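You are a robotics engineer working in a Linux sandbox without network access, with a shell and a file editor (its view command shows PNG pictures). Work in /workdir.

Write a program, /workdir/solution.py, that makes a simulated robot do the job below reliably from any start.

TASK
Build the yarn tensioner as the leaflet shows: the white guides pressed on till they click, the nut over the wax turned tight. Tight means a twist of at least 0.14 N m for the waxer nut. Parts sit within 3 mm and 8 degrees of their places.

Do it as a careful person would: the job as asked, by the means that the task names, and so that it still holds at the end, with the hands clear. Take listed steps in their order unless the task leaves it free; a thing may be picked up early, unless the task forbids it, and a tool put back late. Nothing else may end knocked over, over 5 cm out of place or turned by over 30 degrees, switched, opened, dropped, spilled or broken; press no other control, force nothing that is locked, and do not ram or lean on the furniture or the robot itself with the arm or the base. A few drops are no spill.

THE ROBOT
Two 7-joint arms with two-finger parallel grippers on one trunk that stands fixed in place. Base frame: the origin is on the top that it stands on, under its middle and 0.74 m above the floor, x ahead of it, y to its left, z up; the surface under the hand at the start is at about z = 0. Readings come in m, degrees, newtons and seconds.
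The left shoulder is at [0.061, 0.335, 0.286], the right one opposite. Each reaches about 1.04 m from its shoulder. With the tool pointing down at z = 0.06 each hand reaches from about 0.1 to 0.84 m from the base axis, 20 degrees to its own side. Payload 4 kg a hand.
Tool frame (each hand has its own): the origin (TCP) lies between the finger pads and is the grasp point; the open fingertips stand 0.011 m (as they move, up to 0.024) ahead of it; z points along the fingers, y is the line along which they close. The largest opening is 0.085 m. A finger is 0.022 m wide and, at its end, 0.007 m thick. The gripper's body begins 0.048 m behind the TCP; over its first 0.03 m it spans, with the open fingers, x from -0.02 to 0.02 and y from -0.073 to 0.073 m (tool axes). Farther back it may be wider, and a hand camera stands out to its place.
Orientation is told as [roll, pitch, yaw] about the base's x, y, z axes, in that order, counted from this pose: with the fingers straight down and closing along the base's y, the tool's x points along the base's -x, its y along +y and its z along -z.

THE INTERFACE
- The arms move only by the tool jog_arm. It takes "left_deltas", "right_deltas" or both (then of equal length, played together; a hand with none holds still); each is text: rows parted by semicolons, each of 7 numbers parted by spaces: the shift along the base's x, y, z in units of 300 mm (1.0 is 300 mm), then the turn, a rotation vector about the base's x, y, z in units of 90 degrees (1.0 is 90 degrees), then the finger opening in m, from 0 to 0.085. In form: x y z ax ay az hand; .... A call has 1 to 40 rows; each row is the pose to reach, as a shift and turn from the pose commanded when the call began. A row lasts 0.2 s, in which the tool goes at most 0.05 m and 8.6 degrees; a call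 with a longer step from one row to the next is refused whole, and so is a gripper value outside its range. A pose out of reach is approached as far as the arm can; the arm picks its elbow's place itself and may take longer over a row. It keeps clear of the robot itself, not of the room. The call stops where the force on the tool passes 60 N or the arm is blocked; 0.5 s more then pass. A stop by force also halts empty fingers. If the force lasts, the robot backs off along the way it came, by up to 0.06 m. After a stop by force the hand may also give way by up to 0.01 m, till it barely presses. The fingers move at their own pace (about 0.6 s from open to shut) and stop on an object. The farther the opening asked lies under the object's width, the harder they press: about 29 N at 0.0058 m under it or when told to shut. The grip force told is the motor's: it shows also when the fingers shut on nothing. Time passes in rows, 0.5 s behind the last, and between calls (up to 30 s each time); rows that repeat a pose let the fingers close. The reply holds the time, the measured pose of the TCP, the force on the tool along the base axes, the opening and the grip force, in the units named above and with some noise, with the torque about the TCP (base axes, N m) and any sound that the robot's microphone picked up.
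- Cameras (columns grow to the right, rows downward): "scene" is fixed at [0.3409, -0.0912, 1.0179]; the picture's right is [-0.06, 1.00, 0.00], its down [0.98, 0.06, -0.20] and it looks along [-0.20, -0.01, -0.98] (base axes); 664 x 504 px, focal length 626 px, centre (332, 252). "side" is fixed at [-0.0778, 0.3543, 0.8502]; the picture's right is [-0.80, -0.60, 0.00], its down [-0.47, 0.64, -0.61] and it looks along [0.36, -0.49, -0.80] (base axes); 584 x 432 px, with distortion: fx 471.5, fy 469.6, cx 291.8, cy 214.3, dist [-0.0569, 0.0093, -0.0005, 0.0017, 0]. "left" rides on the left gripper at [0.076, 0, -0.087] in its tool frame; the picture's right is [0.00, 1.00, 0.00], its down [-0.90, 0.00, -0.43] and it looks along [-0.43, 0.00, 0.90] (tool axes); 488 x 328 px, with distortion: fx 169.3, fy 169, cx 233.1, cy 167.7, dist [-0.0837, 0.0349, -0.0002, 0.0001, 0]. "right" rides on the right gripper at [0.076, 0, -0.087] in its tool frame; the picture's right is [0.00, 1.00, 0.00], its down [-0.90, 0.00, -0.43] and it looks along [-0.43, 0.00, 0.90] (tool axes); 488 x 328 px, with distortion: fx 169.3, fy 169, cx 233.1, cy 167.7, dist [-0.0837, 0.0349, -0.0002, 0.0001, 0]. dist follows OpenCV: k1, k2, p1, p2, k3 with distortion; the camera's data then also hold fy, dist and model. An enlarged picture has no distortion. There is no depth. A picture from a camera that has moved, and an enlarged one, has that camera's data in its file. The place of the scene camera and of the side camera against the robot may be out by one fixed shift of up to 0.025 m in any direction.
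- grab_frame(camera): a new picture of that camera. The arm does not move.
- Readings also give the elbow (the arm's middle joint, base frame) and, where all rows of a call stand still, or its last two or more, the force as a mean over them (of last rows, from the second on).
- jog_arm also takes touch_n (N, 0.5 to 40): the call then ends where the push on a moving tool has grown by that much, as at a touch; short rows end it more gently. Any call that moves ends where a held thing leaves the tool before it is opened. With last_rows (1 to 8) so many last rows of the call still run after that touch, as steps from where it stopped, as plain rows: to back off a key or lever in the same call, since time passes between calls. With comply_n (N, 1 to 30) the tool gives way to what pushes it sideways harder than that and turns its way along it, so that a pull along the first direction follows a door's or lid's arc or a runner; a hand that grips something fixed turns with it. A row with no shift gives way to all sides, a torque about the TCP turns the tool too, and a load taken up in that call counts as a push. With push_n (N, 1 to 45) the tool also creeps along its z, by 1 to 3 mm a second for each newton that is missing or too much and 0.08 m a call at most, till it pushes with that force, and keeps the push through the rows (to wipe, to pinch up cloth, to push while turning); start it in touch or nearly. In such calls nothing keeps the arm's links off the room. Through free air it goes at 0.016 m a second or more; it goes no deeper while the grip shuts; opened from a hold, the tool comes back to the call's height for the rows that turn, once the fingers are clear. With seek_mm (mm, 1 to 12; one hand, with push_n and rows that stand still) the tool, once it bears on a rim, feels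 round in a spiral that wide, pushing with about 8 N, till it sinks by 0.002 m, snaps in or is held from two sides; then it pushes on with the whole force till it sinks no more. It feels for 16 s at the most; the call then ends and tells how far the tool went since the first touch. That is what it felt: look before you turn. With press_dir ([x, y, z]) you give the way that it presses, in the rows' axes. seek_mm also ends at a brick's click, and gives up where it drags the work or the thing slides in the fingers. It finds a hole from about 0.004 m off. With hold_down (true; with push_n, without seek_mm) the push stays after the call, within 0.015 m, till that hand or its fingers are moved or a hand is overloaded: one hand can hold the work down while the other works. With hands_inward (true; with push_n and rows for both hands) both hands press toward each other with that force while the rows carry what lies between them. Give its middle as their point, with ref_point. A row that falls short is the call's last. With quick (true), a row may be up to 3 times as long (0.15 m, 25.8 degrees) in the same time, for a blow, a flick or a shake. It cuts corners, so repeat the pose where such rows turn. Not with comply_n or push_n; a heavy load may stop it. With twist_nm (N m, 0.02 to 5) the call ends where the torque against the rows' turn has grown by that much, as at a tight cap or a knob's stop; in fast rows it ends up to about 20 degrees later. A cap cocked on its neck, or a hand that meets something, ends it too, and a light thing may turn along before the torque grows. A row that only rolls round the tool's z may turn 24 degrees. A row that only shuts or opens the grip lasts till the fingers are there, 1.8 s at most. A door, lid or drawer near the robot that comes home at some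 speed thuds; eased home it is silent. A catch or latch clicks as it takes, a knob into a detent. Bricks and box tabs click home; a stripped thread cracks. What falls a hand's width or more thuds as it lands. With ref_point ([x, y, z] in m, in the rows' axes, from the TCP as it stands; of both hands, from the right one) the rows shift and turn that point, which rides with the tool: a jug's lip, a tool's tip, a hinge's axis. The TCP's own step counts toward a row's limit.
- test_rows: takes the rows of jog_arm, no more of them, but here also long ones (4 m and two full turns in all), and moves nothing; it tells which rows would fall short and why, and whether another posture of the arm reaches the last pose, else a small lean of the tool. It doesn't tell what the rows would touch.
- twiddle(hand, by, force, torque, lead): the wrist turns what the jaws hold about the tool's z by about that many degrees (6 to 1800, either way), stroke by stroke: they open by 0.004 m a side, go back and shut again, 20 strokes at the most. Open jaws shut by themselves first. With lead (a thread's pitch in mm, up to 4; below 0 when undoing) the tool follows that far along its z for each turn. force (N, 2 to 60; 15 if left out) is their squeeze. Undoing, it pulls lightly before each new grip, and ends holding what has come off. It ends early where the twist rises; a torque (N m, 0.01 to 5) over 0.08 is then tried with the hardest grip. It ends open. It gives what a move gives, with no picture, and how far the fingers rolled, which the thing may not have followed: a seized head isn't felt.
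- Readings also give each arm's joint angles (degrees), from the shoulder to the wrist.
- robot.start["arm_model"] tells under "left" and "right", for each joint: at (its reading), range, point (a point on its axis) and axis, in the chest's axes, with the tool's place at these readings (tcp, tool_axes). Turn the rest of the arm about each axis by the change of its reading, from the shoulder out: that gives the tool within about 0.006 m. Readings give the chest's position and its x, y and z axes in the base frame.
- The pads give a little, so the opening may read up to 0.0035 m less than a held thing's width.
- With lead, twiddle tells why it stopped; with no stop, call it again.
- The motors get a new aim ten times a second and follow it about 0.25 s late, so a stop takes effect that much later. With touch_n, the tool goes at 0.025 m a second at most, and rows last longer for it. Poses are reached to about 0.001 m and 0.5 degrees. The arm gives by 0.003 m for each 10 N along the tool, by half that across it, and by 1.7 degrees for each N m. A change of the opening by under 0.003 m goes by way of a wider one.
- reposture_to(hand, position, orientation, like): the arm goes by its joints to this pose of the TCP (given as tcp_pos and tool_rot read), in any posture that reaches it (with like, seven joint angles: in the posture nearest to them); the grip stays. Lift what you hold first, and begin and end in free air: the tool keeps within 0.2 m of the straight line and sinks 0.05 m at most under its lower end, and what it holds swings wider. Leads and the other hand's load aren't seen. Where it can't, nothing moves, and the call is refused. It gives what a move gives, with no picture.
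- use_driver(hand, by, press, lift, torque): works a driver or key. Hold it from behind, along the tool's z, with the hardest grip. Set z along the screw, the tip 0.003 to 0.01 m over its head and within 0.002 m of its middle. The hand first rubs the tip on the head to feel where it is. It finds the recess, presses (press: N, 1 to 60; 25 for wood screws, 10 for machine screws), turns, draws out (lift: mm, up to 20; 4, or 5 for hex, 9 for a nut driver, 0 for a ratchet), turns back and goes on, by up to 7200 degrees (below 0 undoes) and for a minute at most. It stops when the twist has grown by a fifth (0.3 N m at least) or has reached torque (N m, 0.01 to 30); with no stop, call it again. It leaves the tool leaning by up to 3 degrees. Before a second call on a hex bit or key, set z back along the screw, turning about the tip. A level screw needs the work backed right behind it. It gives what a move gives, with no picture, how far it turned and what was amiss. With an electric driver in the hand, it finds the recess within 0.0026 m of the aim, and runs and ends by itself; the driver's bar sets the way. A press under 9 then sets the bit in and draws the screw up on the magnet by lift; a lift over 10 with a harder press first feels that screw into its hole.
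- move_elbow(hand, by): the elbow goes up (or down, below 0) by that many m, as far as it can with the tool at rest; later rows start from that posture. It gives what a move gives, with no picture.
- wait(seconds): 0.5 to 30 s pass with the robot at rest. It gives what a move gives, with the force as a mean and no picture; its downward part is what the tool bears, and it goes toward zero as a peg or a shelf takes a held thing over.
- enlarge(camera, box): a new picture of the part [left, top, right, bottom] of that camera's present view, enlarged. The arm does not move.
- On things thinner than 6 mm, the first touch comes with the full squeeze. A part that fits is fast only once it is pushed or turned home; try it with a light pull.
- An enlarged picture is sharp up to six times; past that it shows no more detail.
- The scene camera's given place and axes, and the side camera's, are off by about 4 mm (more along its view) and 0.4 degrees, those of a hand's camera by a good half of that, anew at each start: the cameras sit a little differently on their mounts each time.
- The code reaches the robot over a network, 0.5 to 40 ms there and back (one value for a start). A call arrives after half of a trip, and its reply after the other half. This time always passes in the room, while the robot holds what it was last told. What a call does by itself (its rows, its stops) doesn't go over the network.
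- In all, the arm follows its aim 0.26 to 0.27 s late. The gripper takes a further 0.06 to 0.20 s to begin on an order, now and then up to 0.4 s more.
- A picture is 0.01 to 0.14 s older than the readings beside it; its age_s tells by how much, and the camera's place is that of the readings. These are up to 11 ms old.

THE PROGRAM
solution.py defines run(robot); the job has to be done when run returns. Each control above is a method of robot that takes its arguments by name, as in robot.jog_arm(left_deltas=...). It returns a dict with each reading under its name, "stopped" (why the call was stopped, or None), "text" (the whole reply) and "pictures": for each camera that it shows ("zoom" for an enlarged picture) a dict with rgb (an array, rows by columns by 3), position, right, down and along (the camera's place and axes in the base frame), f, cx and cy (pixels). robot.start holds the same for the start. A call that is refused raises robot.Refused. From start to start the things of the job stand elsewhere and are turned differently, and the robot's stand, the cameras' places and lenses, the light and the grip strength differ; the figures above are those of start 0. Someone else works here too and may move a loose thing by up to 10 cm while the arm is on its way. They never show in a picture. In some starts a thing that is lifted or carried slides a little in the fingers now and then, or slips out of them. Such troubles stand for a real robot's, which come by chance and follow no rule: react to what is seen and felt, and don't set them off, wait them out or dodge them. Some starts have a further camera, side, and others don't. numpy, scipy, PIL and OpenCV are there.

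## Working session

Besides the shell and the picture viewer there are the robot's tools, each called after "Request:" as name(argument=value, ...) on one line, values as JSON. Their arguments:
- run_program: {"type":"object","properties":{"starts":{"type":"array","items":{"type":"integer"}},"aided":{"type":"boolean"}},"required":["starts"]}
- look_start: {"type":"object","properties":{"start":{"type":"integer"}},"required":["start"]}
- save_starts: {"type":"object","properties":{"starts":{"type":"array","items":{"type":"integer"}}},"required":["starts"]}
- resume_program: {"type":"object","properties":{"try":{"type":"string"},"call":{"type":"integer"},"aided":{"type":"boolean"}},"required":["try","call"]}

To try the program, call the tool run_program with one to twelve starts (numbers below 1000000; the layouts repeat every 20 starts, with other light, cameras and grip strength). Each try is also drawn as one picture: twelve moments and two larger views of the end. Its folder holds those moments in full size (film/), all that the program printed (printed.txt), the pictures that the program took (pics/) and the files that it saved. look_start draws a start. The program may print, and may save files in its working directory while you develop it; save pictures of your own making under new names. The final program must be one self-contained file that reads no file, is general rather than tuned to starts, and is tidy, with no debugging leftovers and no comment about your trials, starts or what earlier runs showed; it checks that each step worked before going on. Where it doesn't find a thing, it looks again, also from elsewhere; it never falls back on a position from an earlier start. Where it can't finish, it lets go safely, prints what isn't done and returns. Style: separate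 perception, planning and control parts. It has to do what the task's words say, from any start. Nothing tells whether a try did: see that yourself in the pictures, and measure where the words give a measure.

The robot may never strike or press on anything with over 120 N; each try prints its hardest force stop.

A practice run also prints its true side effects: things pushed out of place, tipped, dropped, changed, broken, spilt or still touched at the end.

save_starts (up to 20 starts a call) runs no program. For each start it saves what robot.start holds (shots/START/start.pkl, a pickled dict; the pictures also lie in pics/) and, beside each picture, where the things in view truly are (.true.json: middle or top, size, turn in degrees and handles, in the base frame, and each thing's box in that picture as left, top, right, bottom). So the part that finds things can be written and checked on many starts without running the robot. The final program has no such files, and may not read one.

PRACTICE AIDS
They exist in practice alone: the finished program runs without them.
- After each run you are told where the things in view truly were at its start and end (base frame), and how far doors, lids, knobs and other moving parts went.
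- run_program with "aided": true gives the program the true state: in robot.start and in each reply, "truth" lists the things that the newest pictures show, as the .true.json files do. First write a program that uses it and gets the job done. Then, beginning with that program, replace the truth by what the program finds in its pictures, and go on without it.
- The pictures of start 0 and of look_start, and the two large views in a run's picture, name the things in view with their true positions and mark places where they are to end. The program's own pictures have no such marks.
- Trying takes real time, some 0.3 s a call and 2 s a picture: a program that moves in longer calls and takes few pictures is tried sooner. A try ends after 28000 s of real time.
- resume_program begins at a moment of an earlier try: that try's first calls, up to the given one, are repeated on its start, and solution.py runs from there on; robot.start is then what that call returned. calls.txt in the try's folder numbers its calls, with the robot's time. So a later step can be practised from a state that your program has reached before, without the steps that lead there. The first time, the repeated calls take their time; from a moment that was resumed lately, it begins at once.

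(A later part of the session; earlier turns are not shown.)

```bash
cd /workdir; cat dev/g_job.py
```

```text
# ======================================================================================
# The job
# ======================================================================================

TRIES = 12
SNUG, TIGHT, TWIST_RESERVE, TWIST_NOISE = 0.07, 0.14, 0.05, 0.03  # N m
TIGHTENING_STEP = 1.5
THREAD_PITCH = 1 * MM
INNER_STATIONS = ((0.24, -25), (0.24, 0), (0.38, 0))
OUTER_STATIONS = ((0.38, 15), (0.24, 0), (0.24, -25))


class Job:
    """Builds the tensioner step by step. One arm works at a time while the other is parked."""

    def __init__(self, robot):
        self.link = Link(robot)
        self.arms = self.link.arms
        self.scene = Scene([IDENTITY.shifted(arm.kinematics.shoulder * [1, 1, 0])
                            for arm in self.arms.values()])
        self.arm, self.planners = self.arms["left"], planners_for(self.arms, self.scene)
        self.doubtful, self.lost_at = [], None
        self.visited, self.secured = set(), set()

    def build(self):
        self.get_bearings()
        for seat in STEPS:
            self.fill(seat)
        for seat in self.inspect():
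            self.scene.built.remove(seat)
            self.fill(seat)

    def withdraw(self):
        """Takes the working hand out of the way."""
        for _ in range(3):
            try:
                return self.go(self.planner.park)
            except Mishap:
                self.recover()

    # Moving about

    @property
    def planner(self):
        return self.planners[self.arm.hand]

    def use(self, hand):
        if hand != self.arm.hand:
            self.go(self.planner.park)
            self.arm = self.arms[hand]

    def go(self, goal):
        """Takes the working hand to a pose by a free route."""
        arm = self.arm
        path = self.planner.route(arm.aim, goal, arm.width, arm.load)
        if path is None:
            arm.hindrances.append(goal)
            raise Mishap(f"the {arm.hand} arm has no free route")
        if path:
            arm.travel(path)
        if arm.posture_error()[0] > 0.07:
            arm.raise_elbow()

    def go_to_view(self, point, distance, wish, hands=HANDS):
        """Aims the camera of either hand at a point; wish tells the cost of each direction."""
        options = []
        for hand in [self.arm.hand] if self.arm.load else hands:
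            arm = self.arms[hand]
            found = self.planners[hand].viewpoint(arm.camera, point, distance, arm.aim, wish)
            if found:
                options.append((found[1] + 0.4 * (arm is not self.arm), hand, found[0]))
        if not options:
            raise Mishap("no hand can look at the place")
        _, hand, pose = min(options, key=lambda option: option[0])
        self.use(hand)
        if self.arm.opening < OPEN and not self.arm.load:
            self.arm.open(OPEN)
        self.go(pose)

    def look_round(self, point, distance, zooms, count=2, slant=27, hands=HANDS):
        """Pictures of a point by one hand, from several sides at about that slant."""
        views, sides = [], []

        def wish(directions):
            cost = np.abs(angle_between(directions, UP) - slant) / 20
            for side in sides:
                cost += 2.5 * np.maximum(1 - angle_between(directions, side) / (1.3 * slant), 0)
            return cost

        for _ in range(count):
            self.go_to_view(point, distance, wish, [self.arm.hand] if views else hands)
            views += [self.arm.look(point, zoom) for zoom in zooms]
            sides.append(unit(views[-1].camera.p - point))
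        return views

    # Finding things

    def get_bearings(self):
        """Finds the leaflet, the boards, the bed and the parts, and calibrates both cameras."""
        survey = self.survey_middle()
        self.planners = planners_for(self.arms, self.scene)
        for hand in HANDS:
            self.arm = self.arms[hand]
            survey += self.survey_side()
            learn_bench_colour([view for view in survey if view.mount is self.arm.mount])
            self.go(self.planner.park)
        self.scene.boards = find_boards(survey)
        self.scene.bed = find_bed(survey, self.scene)
        if not self.scene.bed:
            self.search_bench()
        for hand in HANDS[::-1]:
            self.calibrate(hand)
        self.doubtful = find_parts(survey, self.scene)

    def survey_middle(self):
        """Pictures of the middle of the bench, taken till they show the leaflet."""
        first = [arm.picture([0, 0, *arm.lens["rgb"].shape[1::-1]]) for arm in self.arms.values()]
        for arm in self.arms.values():
            arm.reposture(Pose(np.array([0.26, arm.kinematics.shoulder[1], 0.34]), facing(0)))
        views = []
        for y, height in ((0.125, 0.25), (0.2, 0.3), (0.14, 0.33)):
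            for arm in self.arms.values():
                side = np.sign(arm.kinematics.shoulder[1])
                for x, lean in INNER_STATIONS:
                    arm.shift(Pose(np.array([x, side * y, height]), facing(0, lean)), TRAVEL_STEP)
                    views += self.wide_pictures(arm)
                learn_bench_colour([view for view in views if view.mount is arm.mount])
            self.scene.leaflet = find_leaflet(first + views)
            if self.scene.leaflet:
                return views
        raise Mishap("the leaflet is not to be seen")

    def survey_side(self):
        """Pictures of the working hand's side of the bench."""
        views, side = [], np.sign(self.arm.kinematics.shoulder[1])
        y = side * max(side * self.scene.leaflet.p[1] + 0.36, 0.28)
        for x, lean in OUTER_STATIONS:
            with suppress(Mishap):
                self.go(Pose(np.array([x, y, 0.25]), facing(0, lean)))
                views += self.wide_pictures(self.arm)
        return views

    @staticmethod
    def wide_pictures(arm):
        return [arm.picture([left, 0, left + 272, 183]) for left in (0, 200)]

    def calibrate(self, hand):
        """Learns how a hand's camera sits on its mount, from pictures of the bed."""
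        mount = self.arms[hand].mount
        for _ in range(3):
            known = mount.error, mount.information
            with suppress(Mishap):
                middle = self.scene.bed.p + UP * 0.02
                views = self.look_round(middle, 0.24, (1.7, 3.5), 3, 30, [hand])
                return self.measure_bed(views, calibrate=True)
            mount.error, mount.information = known

    def measure_bed(self, views, screens=(), calibrate=False):
        """Takes the bed's pose from pictures; if they do not show it there, looks for it."""
        fit = fit_bed(views, self.scene, screens, calibrate)
        if fit.score > 0.35:
            self.scene.bed = fit.pose
            return
        self.arm.rise_to(0.2)
        found = find_bed(self.look_round(self.scene.bed.p, 0.36, [1.5], 3, 22), self.scene)
        if found:
            self.scene.bed = found
        else:
            self.search_bench()
        raise Mishap("the bed was not where it had been seen")

    def look_closely(self, point):
        """Finds out what lies at a place, and enters it in the scene; returns it, or None."""
        scene = self.scene
        scene.loose = [part for part in scene.loose if np.linalg.norm(part.pose.p - point) > 0.012]
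        kinds = [kind for kind in KINDS if any(seat.kind is kind and seat not in scene.built
                                               for seat in STEPS)]
        views = self.look_round(point, 0.2, [3.5])
        part = examine(point, views, scene, kinds, 2)
        if part and part.credibility > 0.3 and part.pose.axis[2] < 0.995:
            views += self.look_along(part)
            part = examine(part.pose.p, views, scene, kinds, 3, 4)
        if not part or part.credibility < 0.42:
            return None
        if part.kind is WAX:
            part.pose = squared(part.pose, views)
        scene.loose = [other for other in scene.loose if not part.overlaps(other)] + [part]
        return part

    def look_along(self, part):
        """Slanting pictures of both ends of a part that does not stand upright."""
        views = []
        for end in (1, -1):
            side = unit(end * unit(part.pose.axis * [1, 1, 0]) + UP)
            self.go_to_view(part.pose.p, 0.2, lambda way: angle_between(way, side) / 10,
                            [self.arm.hand])
            views.append(self.arm.look(part.pose.p, 4))
        return views

    def search(self, point):
        """Looks anew at the surroundings of a place."""
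        views = self.look_round(point * [1, 1, 0], 0.33, [1.7], 3, 22)
        before = self.scene.loose
        self.scene.loose = [part for part in before if np.linalg.norm(part.pose.p - point) > 0.13]
        self.doubtful = find_parts(views, self.scene)
        self.scene.loose += [part for part in before if self.scene.missing(part.kind) > 0
                             and not any(part.overlaps(other) for other in self.scene.loose)]

    def search_bench(self):
        """Looks anew at the whole bench."""
        views, scene = [], self.scene
        for y, x in product(scene.leaflet.p[1] + np.array([0.45, 0.15, -0.15, -0.45]),
                            (0.15, scene.leaflet.p[0] - 0.07)):
            with suppress(Mishap):
                views += self.look_round(np.array([x, y, 0.0]), 0.36, [1.5], 2, 22)
        scene.boards = max(find_boards(views), scene.boards, key=len)
        scene.bed = find_bed(views, scene) or scene.bed
        if not scene.bed:
            raise Mishap("the bed is not to be seen")
        scene.loose = []
        self.doubtful = find_parts(views, scene)

    def locate(self, seat):
        """A loose part for the seat, seen closely just now."""
        target = (self.scene.bed @ seat.pose).p
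        for stage in range(4):
            if self.lost_at is not None:
                place, self.lost_at = self.lost_at, None
                self.search(place)
            elif stage > 1:
                self.search_bench()
            known = [part for part in self.scene.loose if part.kind is seat.kind]
            known.sort(key=lambda part: np.linalg.norm(part.pose.p - target))
            for place in [part.pose.p for part in known] + self.doubtful[:2 * stage]:
                part = self.look_closely(place)
                if part and part.kind is seat.kind:
                    return part
                if not part and stage == 0:
                    self.lost_at = place
                    break
        raise Mishap(f"no {seat.kind.name} is to be found")

    # Handling parts

    def fill(self, seat):
        """Does one step of the leaflet, mending what goes wrong, till it is seen to be done.

        A part that will not go home on its post is taken off and begun with anew."""
        misfits = 0
        for _ in range(TRIES):
            try:
                perched = self.check(seat) if seat in self.visited else None
                if perched and self.is_home(seat, perched):
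                    self.scene.built.append(seat)
                    self.lost_at = None
                    return
                misfits = misfits + 1 if perched and seat.kind not in FASTENED else 0
                if misfits > 2:
                    self.relay(perched, seat)
                else:
                    self.attempt(seat, perched)
            except Mishap as mishap:
                print(f"Trouble with {seat}: {mishap}.")
                self.recover()
        raise Mishap(f"{seat} did not go on in {TRIES} tries")

    def attempt(self, seat, perched):
        """Takes a part to its seat, or to a better place if it cannot go there at once.

        perched is the part if it is on its post already, but not yet home."""
        part, snaps = perched or self.locate(seat), self.link.snaps
        transfer = plan_fitting(self.planners, part, seat, self.arm.hand)
        if not transfer:
            return self.relay(part, seat)
        if perched and seat.kind in FASTENED:
            part.pose = Pose(part.pose.p, (transfer.goal @ transfer.grasp.inverse()).R)
            self.pick(transfer)
        else:
            self.pick(transfer)
            self.lift()
            self.thread(seat)
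        if seat.kind is GUIDE:
            self.press_home(seat, snaps)
        elif seat.kind is NUT:
            self.screw_tight(seat)
        self.let_go(seat.travel + SIGHTING)

    def relay(self, part, seat):
        """Puts a part on a free spot from which it can be taken to its seat."""
        transfer = plan_relay(self.planners, part, seat, self.arm.hand)
        if not transfer:
            raise Mishap("no hand can take it where it lies")
        self.pick(transfer)
        self.lift()
        self.set_down([transfer.goal @ transfer.load.pose])

    def pick(self, transfer):
        """Closes the fingers on a loose part, after a last look at it."""
        part = transfer.part
        self.use(transfer.hand)
        arm = self.arm
        self.lost_at = part.pose.p
        self.go(before(HOVER)(part.pose @ transfer.grasp))
        pose = fit_again(part, arm.look(part.pose.p, 4), self.scene)
        self.scene.loose = [other for other in self.scene.loose if other is not part]
        if not pose:
            raise Mishap("it is no longer where it was seen")
        grasp = pose @ transfer.grasp
        self.scene.failed_grasps.append(grasp)
        arm.open(transfer.opening)
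        arm.shift(before(0.03)(grasp))
        near = before(5 * MM)(grasp)
        path = between(arm.aim, near, SLOW_STEP) + between(near, grasp, 2 * FINE_STEP)
        if not arm.follow(path, touch_n=4):
            if np.linalg.norm(arm.aim.p - grasp.p) > 3 * MM:
                raise Mishap("the fingers met something on their way down")
            arm.glide(before(1 * MM)(arm.aim))
        arm.close_on(between_pads(Part(part.kind, arm.pose.inverse() @ grasp @ transfer.load.pose)))

    def lift(self):
        """Lifts the gripped part, and sees how it sits in the fingers."""
        arm = self.arm
        if not arm.glide(above(0.012)(arm.aim), SLOW_STEP, touch_n=8):
            raise Mishap("it does not come up")
        arm.shift(above(LIFT - 0.012)(arm.aim))
        self.measure_load()
        self.scene.failed_grasps.pop()

    def measure_load(self):
        arm = self.arm
        view = arm.look((arm.pose @ arm.load.pose).p, 3)
        arm.load = fit_held(arm.load, view)
        if arm.load.credibility < 0.35:
            raise Mishap("it sits askew in the fingers")
        return view

    def set_down(self, rests):
        """Puts the held part on the bench, at the first of these poses that the hand can."""
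        arm = self.arm
        options = (self.planner.setting_down(arm.load, rest, SLACK / 2) for rest in rests)
        goal, _ = next(filter(None, options), (None, None))
        if not goal:
            raise Mishap("it cannot be set down as it is held")
        self.go(above(HOVER)(goal))
        arm.shift(above(0.015)(goal))
        arm.glide(above(-5 * MM)(goal), FINE_STEP, touch_n=2.5)
        self.scene.loose.append(Part(arm.load.kind, arm.pose @ arm.load.pose))
        self.let_go(HOVER)
        self.lost_at = None

    def let_go(self, rise):
        arm = self.arm
        arm.open(arm.width + LET_GO_PLAY)
        arm.shift(above(rise)(arm.aim))

    def seated(self, seat):
        """The tool pose that holds the load in its seat, turned as little as can be."""
        arm = self.arm
        home = self.scene.bed @ seat.pose
        x, y, _ = home.R.T @ (arm.aim @ arm.load.pose).R[:, 0]
        yaw = np.degrees(np.arctan2(y, x))
        yaw = 90 * round(yaw / 90) if seat.kind is WAX else yaw
        return home @ spun(yaw) @ arm.load.pose.inverse()

    def thread(self, seat):
        """Brings the held part over its post and lowers it onto it."""
        arm = self.arm
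        found = self.planner.fitting(seat, arm.load, SLACK)
        if not found:
            raise Mishap("it cannot go to its seat as it is held")
        drop = (found[0] @ arm.load.pose).p[2] - (self.scene.bed @ seat.pose).p[2]
        self.go(above(seat.travel + SIGHTING - drop)(found[0]))
        self.lost_at = (self.scene.bed @ seat.pose).p
        self.visited.add(seat)
        views = [arm.look(self.lost_at, 1.5)]
        self.measure_bed(views, [(seat.kind.shape, arm.pose @ arm.load.pose)])
        for across, along, spin in ((0, 0, 0), (0, 0, 0), (2, 0, 4), (-2, 0, -4), (0, 2, 8),
                                    (0, -2, -8)):
            arm.shift(above(seat.travel + 0.01)(self.seated(seat)))
            views = views[:1] + [self.measure_load(), arm.look(self.lost_at, 1.5)]
            self.measure_bed(views, [(seat.kind.shape, arm.pose @ arm.load.pose)])
            home = self.seated(seat)
            home = home.shifted((np.cross(home.R[:, 1], UP) * across + home.R[:, 1] * along) * MM)
            if seat.kind is WAX:
                home = home @ arm.load.pose @ spun(spin) @ arm.load.pose.inverse()
            if self.lower(seat, home, drop):
                return
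            arm.shift(above(seat.travel + 0.01)(home), SLOW_STEP)
            views = []
        raise Mishap("its hole does not find the post")

    def lower(self, seat, home, drop):
        """Lowers the held part along its post; tells whether it got far enough down."""
        arm = self.arm
        arm.shift(above(seat.travel + 4 * MM)(home), SLOW_STEP)
        if seat.kind is NUT:
            return self.start_nut(seat, home)
        entered = above(seat.travel - (13 if seat.kind in (WAX, COVER) else 6) * MM)(home)
        if not arm.glide(entered, FINE_STEP, touch_n=5):
            return False
        if seat.kind is not GUIDE:
            arm.glide(above(drop)(home), 2 * FINE_STEP, touch_n=7)
        return True

    def press_home(self, seat, snaps):
        """Presses the held guide down till it snaps; snaps is how many were heard before."""
        arm, home = self.arm, self.seated(seat)
        for force in (9, 14, 20):
            arm.glide(above(-7 * MM)(home), FINE_STEP, touch_n=force)
            arm.ease()
            if self.link.snaps > snaps:
                break
        if self.link.snaps == snaps and not arm.is_held_down():
            raise Mishap("it does not snap on")
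        self.secured.add(seat)

    def start_nut(self, seat, home):
        """Sets the held nut on its stud and turns it; tells whether the thread has caught."""
        arm = self.arm
        if arm.glide(above(seat.travel - 4 * MM)(home), FINE_STEP, touch_n=3):
            return False
        start = arm.aim
        self.turn_nut(self.stroke(seat), twist_nm=SNUG)
        if not arm.is_held_down():
            return False
        self.regrip_nut(start)
        return True

    def screw_tight(self, seat):
        """Runs the held nut down stroke by stroke, then tightens it by measure."""
        start, stroke, reserve = self.arm.aim, self.stroke(seat), TWIST_RESERVE
        for _ in range(int((seat.travel / THREAD_PITCH + 2) * 360 / stroke)):
            snug = not self.turn_nut(stroke, twist_nm=SNUG)
            self.regrip_nut(start)
            if snug and self.tighten(stroke, reserve):
                return self.secured.add(seat)
            if snug:
                reserve = max(0.6 * reserve, 0.3 * TWIST_RESERVE)
                self.regrip_nut(start)
        raise Mishap("it does not get tight")

    def tighten(self, room, reserve):
        """Turns the snug nut on in small steps; tells whether it has got tight.

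        While the twist seems to be over tight by the reserve, it is read again and again, till
        its mean is tight beyond the noise. The twist dips where the pads slip over a corner."""
        for _ in np.arange(TIGHTENING_STEP, min(room, 70), TIGHTENING_STEP):
            self.turn_nut(TIGHTENING_STEP)
            twists = [self.arm.twist(self.nut_axis())]
            while np.mean(twists) > TIGHT + reserve:
                if len(twists) > 3 and (np.mean(twists) - TIGHT
                                        > 4 * TWIST_NOISE / np.sqrt(len(twists))):
                    return True
                self.arm.rest()
                twists.append(self.arm.twist(self.nut_axis()))
        return False

    def nut_axis(self):
        return (self.arm.aim @ self.arm.load.pose).p

    def stroke(self, seat):
        """How many degrees the held nut can be turned before the fingers take a new hold."""
        height = (self.scene.bed @ seat.pose).p[2] - self.nut_axis()[2]
        degrees = self.planner.free_turn(seat, above(height)(self.arm.aim))
        if degrees < 30:
            raise Mishap("the hand has no room to turn it")
        return degrees

    def turn_nut(self, degrees, **guards):
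        """Turns the held nut clockwise, following its thread; False if that was stopped."""
        axis, angles = self.nut_axis(), np.linspace(0, degrees, int(np.ceil(degrees / 4)) + 1)[1:]
        return self.arm.follow([about(axis, angle, THREAD_PITCH * angle / 360) @ self.arm.aim
                                for angle in angles], **guards)

    def regrip_nut(self, start):
        """Lets the nut go, turns the hand back to the way it faced at start, and grips again."""
        arm, nut, axis = self.arm, self.arm.load, self.nut_axis()
        degrees = turn_size(start.R, arm.aim.R)
        arm.open(nut.kind.width + LET_GO_PLAY)
        angles = np.linspace(0, degrees, int(degrees / ROW_TURN) + 2)[1:]
        if not arm.follow([about(axis, -angle) @ arm.aim for angle in angles], touch_n=6):
            raise Mishap("the fingers met something as they turned back")
        arm.close_on(nut)

    # Checking and mending

    def check(self, seat):
        """The seat's part if it is on its post, else None."""
        place = (self.scene.bed @ seat.pose).p
        for slant in (42, 30):
            views = self.look_round(place, 0.2, (1.5, 3.5), 1, slant)
            self.measure_bed(views)
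            part = find_on_post(seat, views[1:], self.scene)
            if part:
                return part
        self.visited.discard(seat)
        self.secured.discard(seat)
        return None

    def is_home(self, seat, part):
        rise = (part.pose.p - (self.scene.bed @ seat.pose).p)[2]
        return (abs(rise) < 2.5 * MM and angle_between(part.pose.axis, UP) < 7
                and (seat in self.secured or seat.kind not in FASTENED))

    def inspect(self):
        """The posts' topmost seats that a last look at the whole bed does not show filled."""
        seats = list({seat.x: seat for seat in STEPS}.values())
        with suppress(Mishap):
            views = self.look_round(self.scene.bed.p + UP * 0.03, 0.27, [1.7], 2, 35)
            self.measure_bed(views)
            found = {seat: find_on_post(seat, views, self.scene) for seat in seats}
            return [seat for seat, part in found.items() if not (part and self.is_home(seat, part))]
        return seats

    def recover(self):
        """Gets the working hand empty and into free air, in a posture that the planner knows."""
        arm = self.arm
        with suppress(Mishap):
            if arm.load and not arm.is_held_down():
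                self.put_aside()
        if arm.load or arm.dropped_at is not None:
            self.lost_at = arm.pose.p if arm.dropped_at is None else arm.dropped_at
            arm.dropped_at = None
        with suppress(Mishap):
            arm.open(min(max(arm.width, arm.opening) + LET_GO_PLAY, OPEN))
            arm.rise_to(0.13)
        with suppress(Mishap):
            if not arm.posture_error()[1] < 70:
                arm.rise_to(0.35)
                arm.reposture(self.planner.park)

    def put_aside(self):
        """Sets the held part on a free spot, or failing that on what is under it."""
        arm = self.arm
        arm.rise_to(0.13)
        try:
            self.set_down(resting_places(self.scene, arm.load.kind, arm.aim.p))
        except Mishap:
            if arm.load:
                arm.glide(above(-arm.aim.p[2])(arm.aim), SLOW_STEP, touch_n=2.5)


def run(robot):
    job = Job(robot)
    try:
        job.build()
    except Mishap as mishap:
        print(f"Giving up: {mishap}.")
    job.withdraw()
    for seat in STEPS:
        if seat not in job.scene.built:
            print(f"Not done: {seat}.")
```

```bash
cd /workdir; cat dev/d_find.py
```

```text
HOLE_SHADE = 0.12


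def colour_of(tones):
    """Lightness, redness and blueness, as logarithms."""
    red, green, blue = np.moveaxis(np.log(np.maximum(tones, 1.0)), -1, 0)
    return np.stack([(red + green + blue) / 3, red - green, blue - green], axis=-1)


def likeness(colours, reference):
    """From 0 to 1, how well colours suit a (mean, spread) pair."""
    mean, spread = np.array(reference, np.float32)
    return 1 / (1 + (np.sum(((colours - mean) / spread) ** 2, axis=-1) / 6) ** 2)


def learn_bench_colour(views):
    """Takes the commonest colour in these pictures of one camera for the bench's."""
    views[0].mount.bench = np.median(
        np.concatenate([colour_of(v.tones[::4, ::4]).reshape(-1, 3) for v in views]), axis=0)


def ridges(image, half):
    """What remains of an image where straight lines, 2 * half cells long, fit under it."""
    ends = np.round(half * heading(np.arange(0, 180, 10))[:, :2]).astype(int)
    lines = [cv2.line(np.zeros((2 * half + 1,) * 2, np.uint8), half + end, half - end, 1)
             for end in ends]
    return np.max([cv2.morphologyEx(image, cv2.MORPH_OPEN, line) for line in lines], axis=0)


class Map:
    """Pictures laid flat on a level plane over the bench; rows run along y, columns along x."""
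    CORNER, CELL, SIZE = np.array([-0.08, -0.8]), 2 * MM, (420, 800)

    def __init__(self, views, height):
        self.height = height
        self.layers = [self._lay_flat(view) for view in views]
        self.weight = sum(weight for _, weight in self.layers)

    def _lay_flat(self, view):
        camera = view.camera
        lens = np.array([[view.f, 0, view.centre[0]], [0, view.f, view.centre[1]], [0, 0, 1]])
        rows, columns = np.mgrid[:view.rgb.shape[0]:4, :view.rgb.shape[1]:4] + 1.5
        rays = unit(np.dstack([columns, rows, np.ones_like(rows)]) @ np.linalg.inv(lens).T
                    @ camera.R.T)
        quality = view.sees(camera.p + 0.3 * rays) * np.maximum(-rays[..., 2] - 0.4, 0) ** 2
        quality = cv2.resize(cv2.erode(quality.astype(np.float32), None), view.rgb.shape[1::-1])
        warp = lens @ camera.R.T @ np.column_stack([
            [self.CELL, 0, 0], [0, self.CELL, 0], [*self.CORNER, self.height] - camera.p])
        fine = max(self.CELL * view.f / camera.p[2] / 3, 0.3)
        colours = colour_of(cv2.GaussianBlur(view.tones, (0, 0), fine)) - view.mount.bench
        colours, weight = (cv2.warpPerspective(image.astype(np.float32), warp, self.SIZE,
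                                               flags=cv2.INTER_LINEAR | cv2.WARP_INVERSE_MAP)
                           for image in (colours, quality))
        return (colours * (weight[..., None] > 0)).astype(np.float16), weight

    def place(self, cell):
        return np.array([*(self.CORNER + self.CELL * np.asarray(cell)), self.height])

    def mean(self, measure):
        """A measure of the colours, averaged over the pictures that show each place."""
        total = sum(measure(colours.astype(np.float32)) * weight for colours, weight in self.layers)
        return total / (self.weight + 1e-4)

    def rectangles(self, block, colour, count, yaws=range(0, 180, 3)):
        """The poses at which the block's footprint best fills a patch of that colour."""
        seen = (self.weight > 1e-3).astype(np.float32)
        image = cv2.resize(np.dstack([seen * self.mean(lambda c: likeness(c, colour)), seen]),
                           None, fx=0.5, fy=0.5, interpolation=cv2.INTER_AREA)
        inner = np.round(block.half[:2] / self.CELL / 2).astype(int) * 2 + 1
        found, side = [], 460
        for yaw in yaws:
            R = turn(UP, yaw)[:2, :2]
            warp = np.column_stack([R, np.array(image.shape[1::-1]) / 2 - R @ [side / 2, side / 2]])
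            turned = cv2.warpAffine(image, warp, (side, side),
                                    flags=cv2.INTER_LINEAR | cv2.WARP_INVERSE_MAP)
            inside, whole = (cv2.boxFilter(turned, -1, tuple(map(int, size)), normalize=False)
                             for size in (inner, inner + 8))
            score = (inside[..., 0] / (0.7 * inside[..., 1] + 0.3 * inner.prod())
                     - (whole - inside)[..., 0] / ((whole - inside)[..., 1] + 20))
            for _ in range(count):
                _, best, _, cell = cv2.minMaxLoc(score)
                middle = self.place(2 * warp @ [*cell, 1] + 0.5) * [1, 1, 0]
                found.append((best, Pose(middle, turn(UP, yaw))))
                cv2.ellipse(score, cell, tuple(map(int, inner)), 0, 0, 360, -1, -1)
        chosen = []
        for score, pose in sorted(found, key=lambda item: -item[0]):
            if score > 0.2 and all(np.any(np.abs(other.local(pose.p)[:2]) > 1.8 * block.half[:2])
                                   for other in chosen):
                chosen.append(pose)
        return [pose.shifted(-pose.R @ (block.middle * [1, 1, 0])) for pose in chosen[:count]]

    def spots(self):
        """The places where something stands out from its surroundings, as a blob or by detail."""
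        places = []
        for size, cap, blur, least in ((35, 0.4, 3, 0.07), (9, 0.15, 4, 0.013)):
            def contrast(colours):
                coded = np.clip(128 + colours * [110, 220, 220], 0, 255).astype(np.uint8)
                apart = cv2.absdiff(coded, cv2.medianBlur(coded, size)).astype(np.float32) / 110
                return np.clip(np.linalg.norm(apart, axis=2) - 0.02, 0, cap)

            salience = cv2.GaussianBlur(self.mean(contrast), (0, 0), blur)
            salience -= 0.8 * ridges(salience, 20)
            peaks = (salience >= cv2.dilate(salience, np.ones((11, 11)))) & (salience > least)
            for cell in np.argwhere(peaks)[np.argsort(-salience[peaks])]:
                place = self.place(cell[::-1])
                if all(np.linalg.norm(place - other) > 10 * MM for other in places):
                    places.append(place)
        return places


def best_views(views, point, count):
    """The pictures that show a place whole and most sharply."""
    around = point + 0.028 * heading(np.arange(0, 360, 45))
    cost = [v.pixel_size(point) / max(unit(v.camera.p - point)[2], 0.1)
            / (v.sees(around).mean() + 1e-3) ** 4 for v in views]
    return [views[i] for i in np.argsort(cost)[:count] if views[i].sees(point[None])[0]]


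class Patch:
    """The edges round a point, as a camera aimed at that point would show them."""
    PIXEL, HALF, REACH, BINS = 0.9 * MM, 48, 17, 8

    def __init__(self, view, point):
        self.eye, self.point = view.camera.p, point
        self.R = frame_about(point - self.eye)
        across = np.arange(-self.HALF, self.HALF + 1) * self.PIXEL
        places = point + np.dstack(np.meshgrid(across, across)) @ self.R[:, :2].T
        fine = max(0.4 * self.PIXEL / view.pixel_size(point), 0.3)
        tones = cv2.remap(cv2.GaussianBlur(view.tones, (0, 0), fine),
                          view.project(places).astype(np.float32), None, cv2.INTER_LINEAR,
                          borderMode=cv2.BORDER_REPLICATE)
        self.colours = colour_of(tones) - view.mount.bench
        down, right = np.gradient(np.log(tones), axis=(0, 1))
        slopes = np.array([np.sqrt(np.mean((c * right + s * down) ** 2, axis=2))
                           for c, s, _ in heading(np.arange(self.BINS) * 180 / self.BINS)])
        slopes = np.maximum(slopes - 1.2 * np.roll(slopes, self.BINS // 2, axis=0) - 0.008, 0)
        edges = (view.sees(places) * slopes / (slopes + 0.04)).astype(np.float32)
        self.windows = sliding_window_view(edges, (2 * self.REACH + 1,) * 2, axis=(1, 2))

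    @classmethod
    @lru_cache(maxsize=None)
    def templates(cls, kind):
        """The kind's outline for all directions of its axis, in the patch's axes and pixels."""
        axes, outlines, eye = [], [], np.array([0, 0, -0.3])
        for slant in np.arange(0, 91 if kind.reversible else 181, 10):
            R = turn([0, 1, 0], 180 - slant)
            points, directions, lengths = kind.shape.edges(R.T @ eye)
            picks = np.searchsorted(np.cumsum(lengths), np.linspace(0, 0.99 * lengths.sum(), 100))
            points, directions = points[picks] @ R.T, directions[picks] @ R.T
            points = points / (1 - points[:, 2:] / eye[2]) / cls.PIXEL
            count = int(32 * np.sin(np.radians(slant))) + 1
            for spin in turn(UP, np.arange(count) * 360 / count):
                x, y, _ = (directions @ spin.T).T
                bins = np.round(np.arctan2(x, -y) / np.pi * cls.BINS).astype(int) % cls.BINS
                x, y, _ = np.round(points @ spin.T).astype(int).T + cls.HALF - cls.REACH
                axes.append(spin @ R[:, 2])
                outlines.append((bins, y, x))
        return np.array(axes), outlines

    def suits(self, kind):
        """Whether enough of the patch's middle has the kind's colour."""
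        middle = slice(self.HALF - 14, self.HALF + 15)
        return np.mean(likeness(self.colours[middle, middle], kind.colour) > 0.5) > 0.1

    def match(self, kind):
        """For each direction of the kind's axis: the axis, the best place and its score."""
        axes, outlines = self.templates(kind)
        scores = np.array([self.windows[outline].mean(axis=0) for outline in outlines])
        best = scores.reshape(len(scores), -1).argmax(axis=1)
        shifts = np.column_stack(np.unravel_index(best, scores.shape[1:])[::-1]) - self.REACH
        axes = axes @ self.R.T
        if kind.reversible:
            axes *= np.where(axes[:, 2:] < 0, -1, 1)
        return axes, self.point + self.PIXEL * shifts @ self.R[:, :2].T, scores.max(axis=(1, 2))


def colour_match(part, views):
    """From 0 to 1, how much of the part's surface has the kind's colour in the pictures."""
    kind, pose, shares = part.kind, part.pose, []
    for view in views:
        skin = kind.skin[::3][~kind.shape.hides(kind.skin[::3], pose.local(view.camera.p))]
        points = pose.apply(0.85 * skin)
        points = points[view.sees(points)]
        if len(points):
            colours = colour_of(view.tones_at(view.project(points)[None])) - view.mount.bench
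            shares.append(likeness(colours, kind.colour).mean())
    return np.mean(shares) if shares else 0.0


def hole_at_foot(pose, views):
    """Above zero if the pictures show a guide's hole at its foot, below zero if at its head."""
    evidence, circle = 0.0, heading(np.arange(0, 360, 30))
    for view, end in product(views, (-1, 1)):
        middle = pose.p + end * GUIDE.body.top * pose.axis
        facing = end * pose.axis @ unit(view.camera.p - middle)
        if facing > 0.25 and view.sees(middle[None])[0]:
            rings = middle + np.multiply.outer([1.7 * MM, 5.8 * MM], circle @ pose.R.T)
            inner, outer = np.median(colour_of(view.tones_at(view.project(rings)))[..., 0], axis=1)
            evidence -= end * facing * np.clip((outer - inner) / HOLE_SHADE - 1, -1, 1)
    return evidence


def squared(pose, views):
    """The wax roll's pose, spun till its x axis runs along a side of its square hole."""
    fits = [fit_edges(WAX_HOLE, pose @ spun(spin), views, leeway(0.5, (0.5, 0.5, 8), pose.R),
                      (0.6, 0.3, 0.2)) for spin in range(-45, 45, 15)]
    best = max(fits, key=lambda fit: fit.score)
    return Pose(pose.p, frame_about(pose.axis, best.pose.R[:, 0]))


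def fit_either_way(kind, pose, views, known, blurs, screens=()):
    """Fits a part as it is posed and, where that changes its outline, upside down."""
    ends = (IDENTITY, FLIP) if kind in (DISC, CUP, NUT) else (IDENTITY,)
    return max((fit_edges(kind.shape, pose @ end, views, known, blurs, screens) for end in ends),
               key=lambda fit: fit.score)


def fit_loose(kind, pose, views):
    """Fits a part that rests on something; a nearly upright or level axis is taken to be so."""
    known = leeway((5, 5, 2), 0.2 if pose.axis[2] == 1 else 10)
    fit = fit_either_way(kind, pose, views, known, (1.6, 0.8, 0.45))
    axis, slack = fit.pose.axis, 6.0
    if abs(axis[2]) > np.cos(np.radians(7)):
        axis, slack = np.sign(axis[2]) * UP, 0.2
    elif abs(axis[2]) < np.sin(np.radians(6)):
        axis, slack = unit(axis * [1, 1, 0]), (0.2, 5, 0.2)
    if kind.reversible and axis[2] < 0 or kind is GUIDE and hole_at_foot(fit.pose, views) < -0.2:
        axis = -axis
    pose = Pose(fit.pose.p, frame_about(axis, UP if abs(axis[2]) < 0.9 else None))
    known = leeway(2.0, slack, pose.R[:, [1, 0, 2]])
    return fit_edges(kind.shape, pose, views, known, (0.7, 0.35))


def plausibility(part, scene):
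    """About 1 for a part that can lie like that; less if it would float, sink in or topple."""
    gaps = clearance(scene.obstacles(but=part), part.skin[:, None]) + 1.3 * MM
    bearing = part.skin[gaps < gaps.min() + 2.5 * MM] - part.pose.p
    overhang = (bearing @ heading(np.arange(0, 360, 20)).T).min(axis=0).max()
    on_bed = BED_PLATE.distance(scene.bed.local(part.pose.p * [1, 1, 0])) < 1 * MM
    return (np.interp(abs(gaps.min()), [4 * MM, 20 * MM], [1, 0.5])
            * np.interp(overhang, [2 * MM, 6 * MM], [1, 0.8]) * (0.75 if on_bed else 1)
            * np.interp(part.pose.axis[2], [-0.3, -0.2, 0.99, 0.995], [0.9, 1, 1, 1.08]))


def recognise(kind, patch, views, scene):
    """Parts of this kind at the poses that the patch suggests, each with its credibility."""
    axes, places, scores = patch.match(kind)
    upright = np.argmin(angle_between(axes, UP))
    tries = [(UP, places[upright])] if scores[upright] > max(0.55 * scores.max(), 0.12) else []
    for i in np.argsort(-scores):
        if len(tries) == 4 or scores[i] < max(0.8 * scores.max(), 0.15):
            break
        if all(angle_between(axes[i], axis) > (8 if axis is UP else 22) for axis, _ in tries):
            tries.append((axes[i], places[i]))
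    for axis, place in tries:
        pose, ray = Pose(place, frame_about(axis)), place - patch.eye
        for _ in range(2):
            pose = pose.shifted(ray * (scene.resting(kind, pose).p - pose.p)[2] / ray[2])
        fit = fit_loose(kind, pose, views)
        part = Part(kind, fit.pose)
        part.credibility = (fit.score * (0.6 + 0.4 * colour_match(part, views))
                            * plausibility(part, scene))
        yield part


def examine(point, views, scene, kinds, patch_count=1, view_count=3):
    """The likeliest part of these kinds near a point, or None if nothing suggests one."""
    views = best_views(views, point, view_count)
    patches = [Patch(view, point) for view in views]
    found = [part for kind in kinds if any(patch.suits(kind) for patch in patches)
             for patch in patches[:patch_count] for part in recognise(kind, patch, views, scene)]
    return max(found, key=lambda part: part.credibility, default=None)


def find_parts(views, scene):
    """Adds the missing parts that these pictures show to the scene; returns doubtful places."""
    kinds, guesses = [kind for kind in KINDS if scene.missing(kind) > 0], []
    for spot in Map(views, 12 * MM).spots():
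        taken = scene.obstacles() + [(part.kind.body, part.pose, 8 * MM)
                                     for part in guesses if part.credibility > 0.5]
        if scene.on_bench(spot) and clearance(taken, spot[None, None] + UP * 7 * MM)[0] > 0:
            part = examine(spot, views, scene, kinds)
            guesses += [part] if part else []
    doubtful = []
    for part in sorted(guesses, key=lambda guess: -guess.credibility):
        if any(part.overlaps(other) for other in scene.loose):
            continue
        if part.credibility > 0.3 and scene.missing(part.kind) > 0:
            scene.loose.append(part)
        elif all(np.linalg.norm(part.pose.p - place) > 0.02 for place in doubtful):
            doubtful.append(part.pose.p)
    return doubtful


def flat(shift, sink, rotation):
    """The leeway of something that lies flat: mm across, mm in height, degrees about upright."""
    return leeway((shift, shift, sink), (0.2, 0.2, rotation))


def margin_contrast(leaflet, views):
    """How much lighter than their surroundings the leaflet's lower, left and right margins are."""
    page, half, run = leaflet @ LEAFLET_LEAN, LEAFLET_HEM.half[0], np.linspace(0.05, 0.95, 20)
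    contrasts = []
    for start, way, outward in (((-half, 0, 0), (2 * half, 0, 0), (0, 0, -1)),
                                ((-half, 0, 0), (0, 0, 0.12), (-1, 0, 0)),
                                ((half, 0, 0), (0, 0, 0.12), (1, 0, 0))):
        pairs = page.apply(start + np.outer(run, way) + np.multiply.outer(
            [[-4 * MM], [8 * MM]], outward))
        steps = [0.0]
        for view in views:
            seen = pairs[:, view.sees(pairs).all(axis=0)]
            if seen.size:
                inner, outer = colour_of(view.tones_at(view.project(seen)))[..., 0]
                steps.extend(np.clip(inner - outer, -0.3, 0.3))
        contrasts.append(np.mean(steps))
    return sum(contrasts)


def find_leaflet(views):
    """The leaflet's pose, from the white lines that may be its lower margin, or None."""
    poses = [hem.shifted(hem.R @ [across, back, 0])
             for hem in Map(views, 0.0).rectangles(LEAFLET_HEM, PAPER_COLOUR, 5, range(-110, -69))
             for across, back in product(np.arange(-0.06, 0.061, 0.005), (-0.002, 0.002))]
    contrasts = [margin_contrast(pose, views) for pose in poses]
    return poses[np.argmax(contrasts)] if max(contrasts, default=0) > 0.4 else None


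def find_boards(views):
    return [fit_edges(Shape(BOARD, spacing=8), pose, best_views(views, pose.p, 6),
                      flat(6, 0.1, 2), (4, 2, 1)).pose
            for pose in Map(views, 9 * MM).rectangles(BOARD, BOARD_COLOUR, 2)]


def find_bed(views, scene):
    """The bed's pose from no knowledge of it, or None."""
    fits = [fit_edges(scene.bed_shape(), pose @ spun(way), best_views(views, pose.p, 4),
                      flat(8, 0.5, 3), (4, 2, 1))
            for pose in Map(views, PLATE * MM).rectangles(BED_PLATE, BED_COLOUR, 2)
            for way in (0, 180)]
    best = max(fits, key=lambda fit: fit.score, default=None)
    return best.pose if best and best.score > 0.42 else None


def fit_bed(views, scene, screens=(), calibrate=False):
    """Measures the bed near where it was last seen, looking wider if it is not quite there."""
    shape = scene.bed_shape()
    fits = []
    for shift, blurs in ((2, (1.2, 0.6, 0.3)), (10, (4, 2.2, 1.2, 0.6, 0.3))):
        if calibrate and shift < 10:
            continue
        fits.append(fit_edges(shape, scene.bed, views, flat(shift, 1.5, shift / 2), blurs,
                              screens, calibrate))
        if fits[-1].score > 0.55:
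            break
    return max(fits, key=lambda fit: fit.score)


def fit_again(part, view, scene):
    """The part's pose as one more picture shows it, or None if it is no longer there."""
    fit = fit_edges(part.kind.shape, part.pose, [view], leeway((1.5, 1.5, 0.8), 0.3),
                    (1.6, 0.8, 0.35), [(scene.bed_shape(), scene.bed)])
    near = np.linalg.norm(fit.pose.p - part.pose.p) < 5 * MM
    return fit.pose if near and fit.score > 0.4 else None


def between_pads(load):
    """A part in the tool frame as the closing pads leave it: in their middle and along them."""
    pose = load.pose
    axis = pose.axis * ([0, 1, 0] if load.endwise else [1, 0, 1])
    return Part(load.kind, Pose(pose.p * [1, 0, 1], turn_between(pose.axis, axis) @ pose.R))


def fit_held(load, view):
    """Measures a part in the fingers; load has its last known pose in the tool frame.

    The pads let it float a little sideways. If it is not found so, it is looked for as having
    slid or swung between them."""
    kind, pose, (ahead, sideways, _) = load.kind, view.tool @ load.pose, view.tool.R.T

    def fit_from(start, slide, swing):
        axes = frame_about(view.tool.axis if load.endwise else start.axis, sideways)
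        known = leeway((1.0, slide, 2 * slide), (swing, 0.5, 0.5), axes)
        return fit_edges(kind.shape, start, [view], known, (1.2, 0.6, 0.3))

    best = max((fit_from(pose.shifted(sideways * (y - load.pose.p[1])), 0.7, 2.0)
                for y in (-1.6 * MM, 0.0, 1.6 * MM)), key=lambda fit: fit.score)
    if best.score < 0.53:
        fits = [fit_from(Pose(best.pose.p + ahead * across * MM - UP * down * MM,
                              turn(sideways, swing) @ pose.R), 2.0, 8.0)
                for across, down, swing in product((-4, 0, 4), (-3, 2, 7), (-15, 0, 15))]
        best = max([best] + [fit for fit in fits if fit.score > max(best.score + 0.08, 0.45)],
                   key=lambda fit: fit.score)
    pose = squared(best.pose, [view]) if kind is WAX else best.pose
    return Part(kind, view.tool.inverse() @ pose, best.score)


def find_on_post(seat, views, scene):
    """The seat's part if it sits on its post, at any height and either way up, else None."""
    screens, found = [(scene.bed_shape(but=seat), scene.bed)], []
    for rise in np.arange(0, seat.travel + 2 * MM, 4 * MM):
        fit = fit_either_way(seat.kind, (scene.bed @ seat.pose).shifted(UP * rise), views,
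                             leeway((0.5, 0.5, 2.5), (1.5, 1.5, 0.5)), (1.2, 0.6, 0.35), screens)
        part = Part(seat.kind, fit.pose)
        part.credibility = fit.score * (0.6 + 0.4 * colour_match(part, views)) * (
            1.0 if rise else 1.1)
        found.append(part)
    best = max(found, key=lambda part: part.credibility)
    return best if best.credibility > 0.4 else None
```

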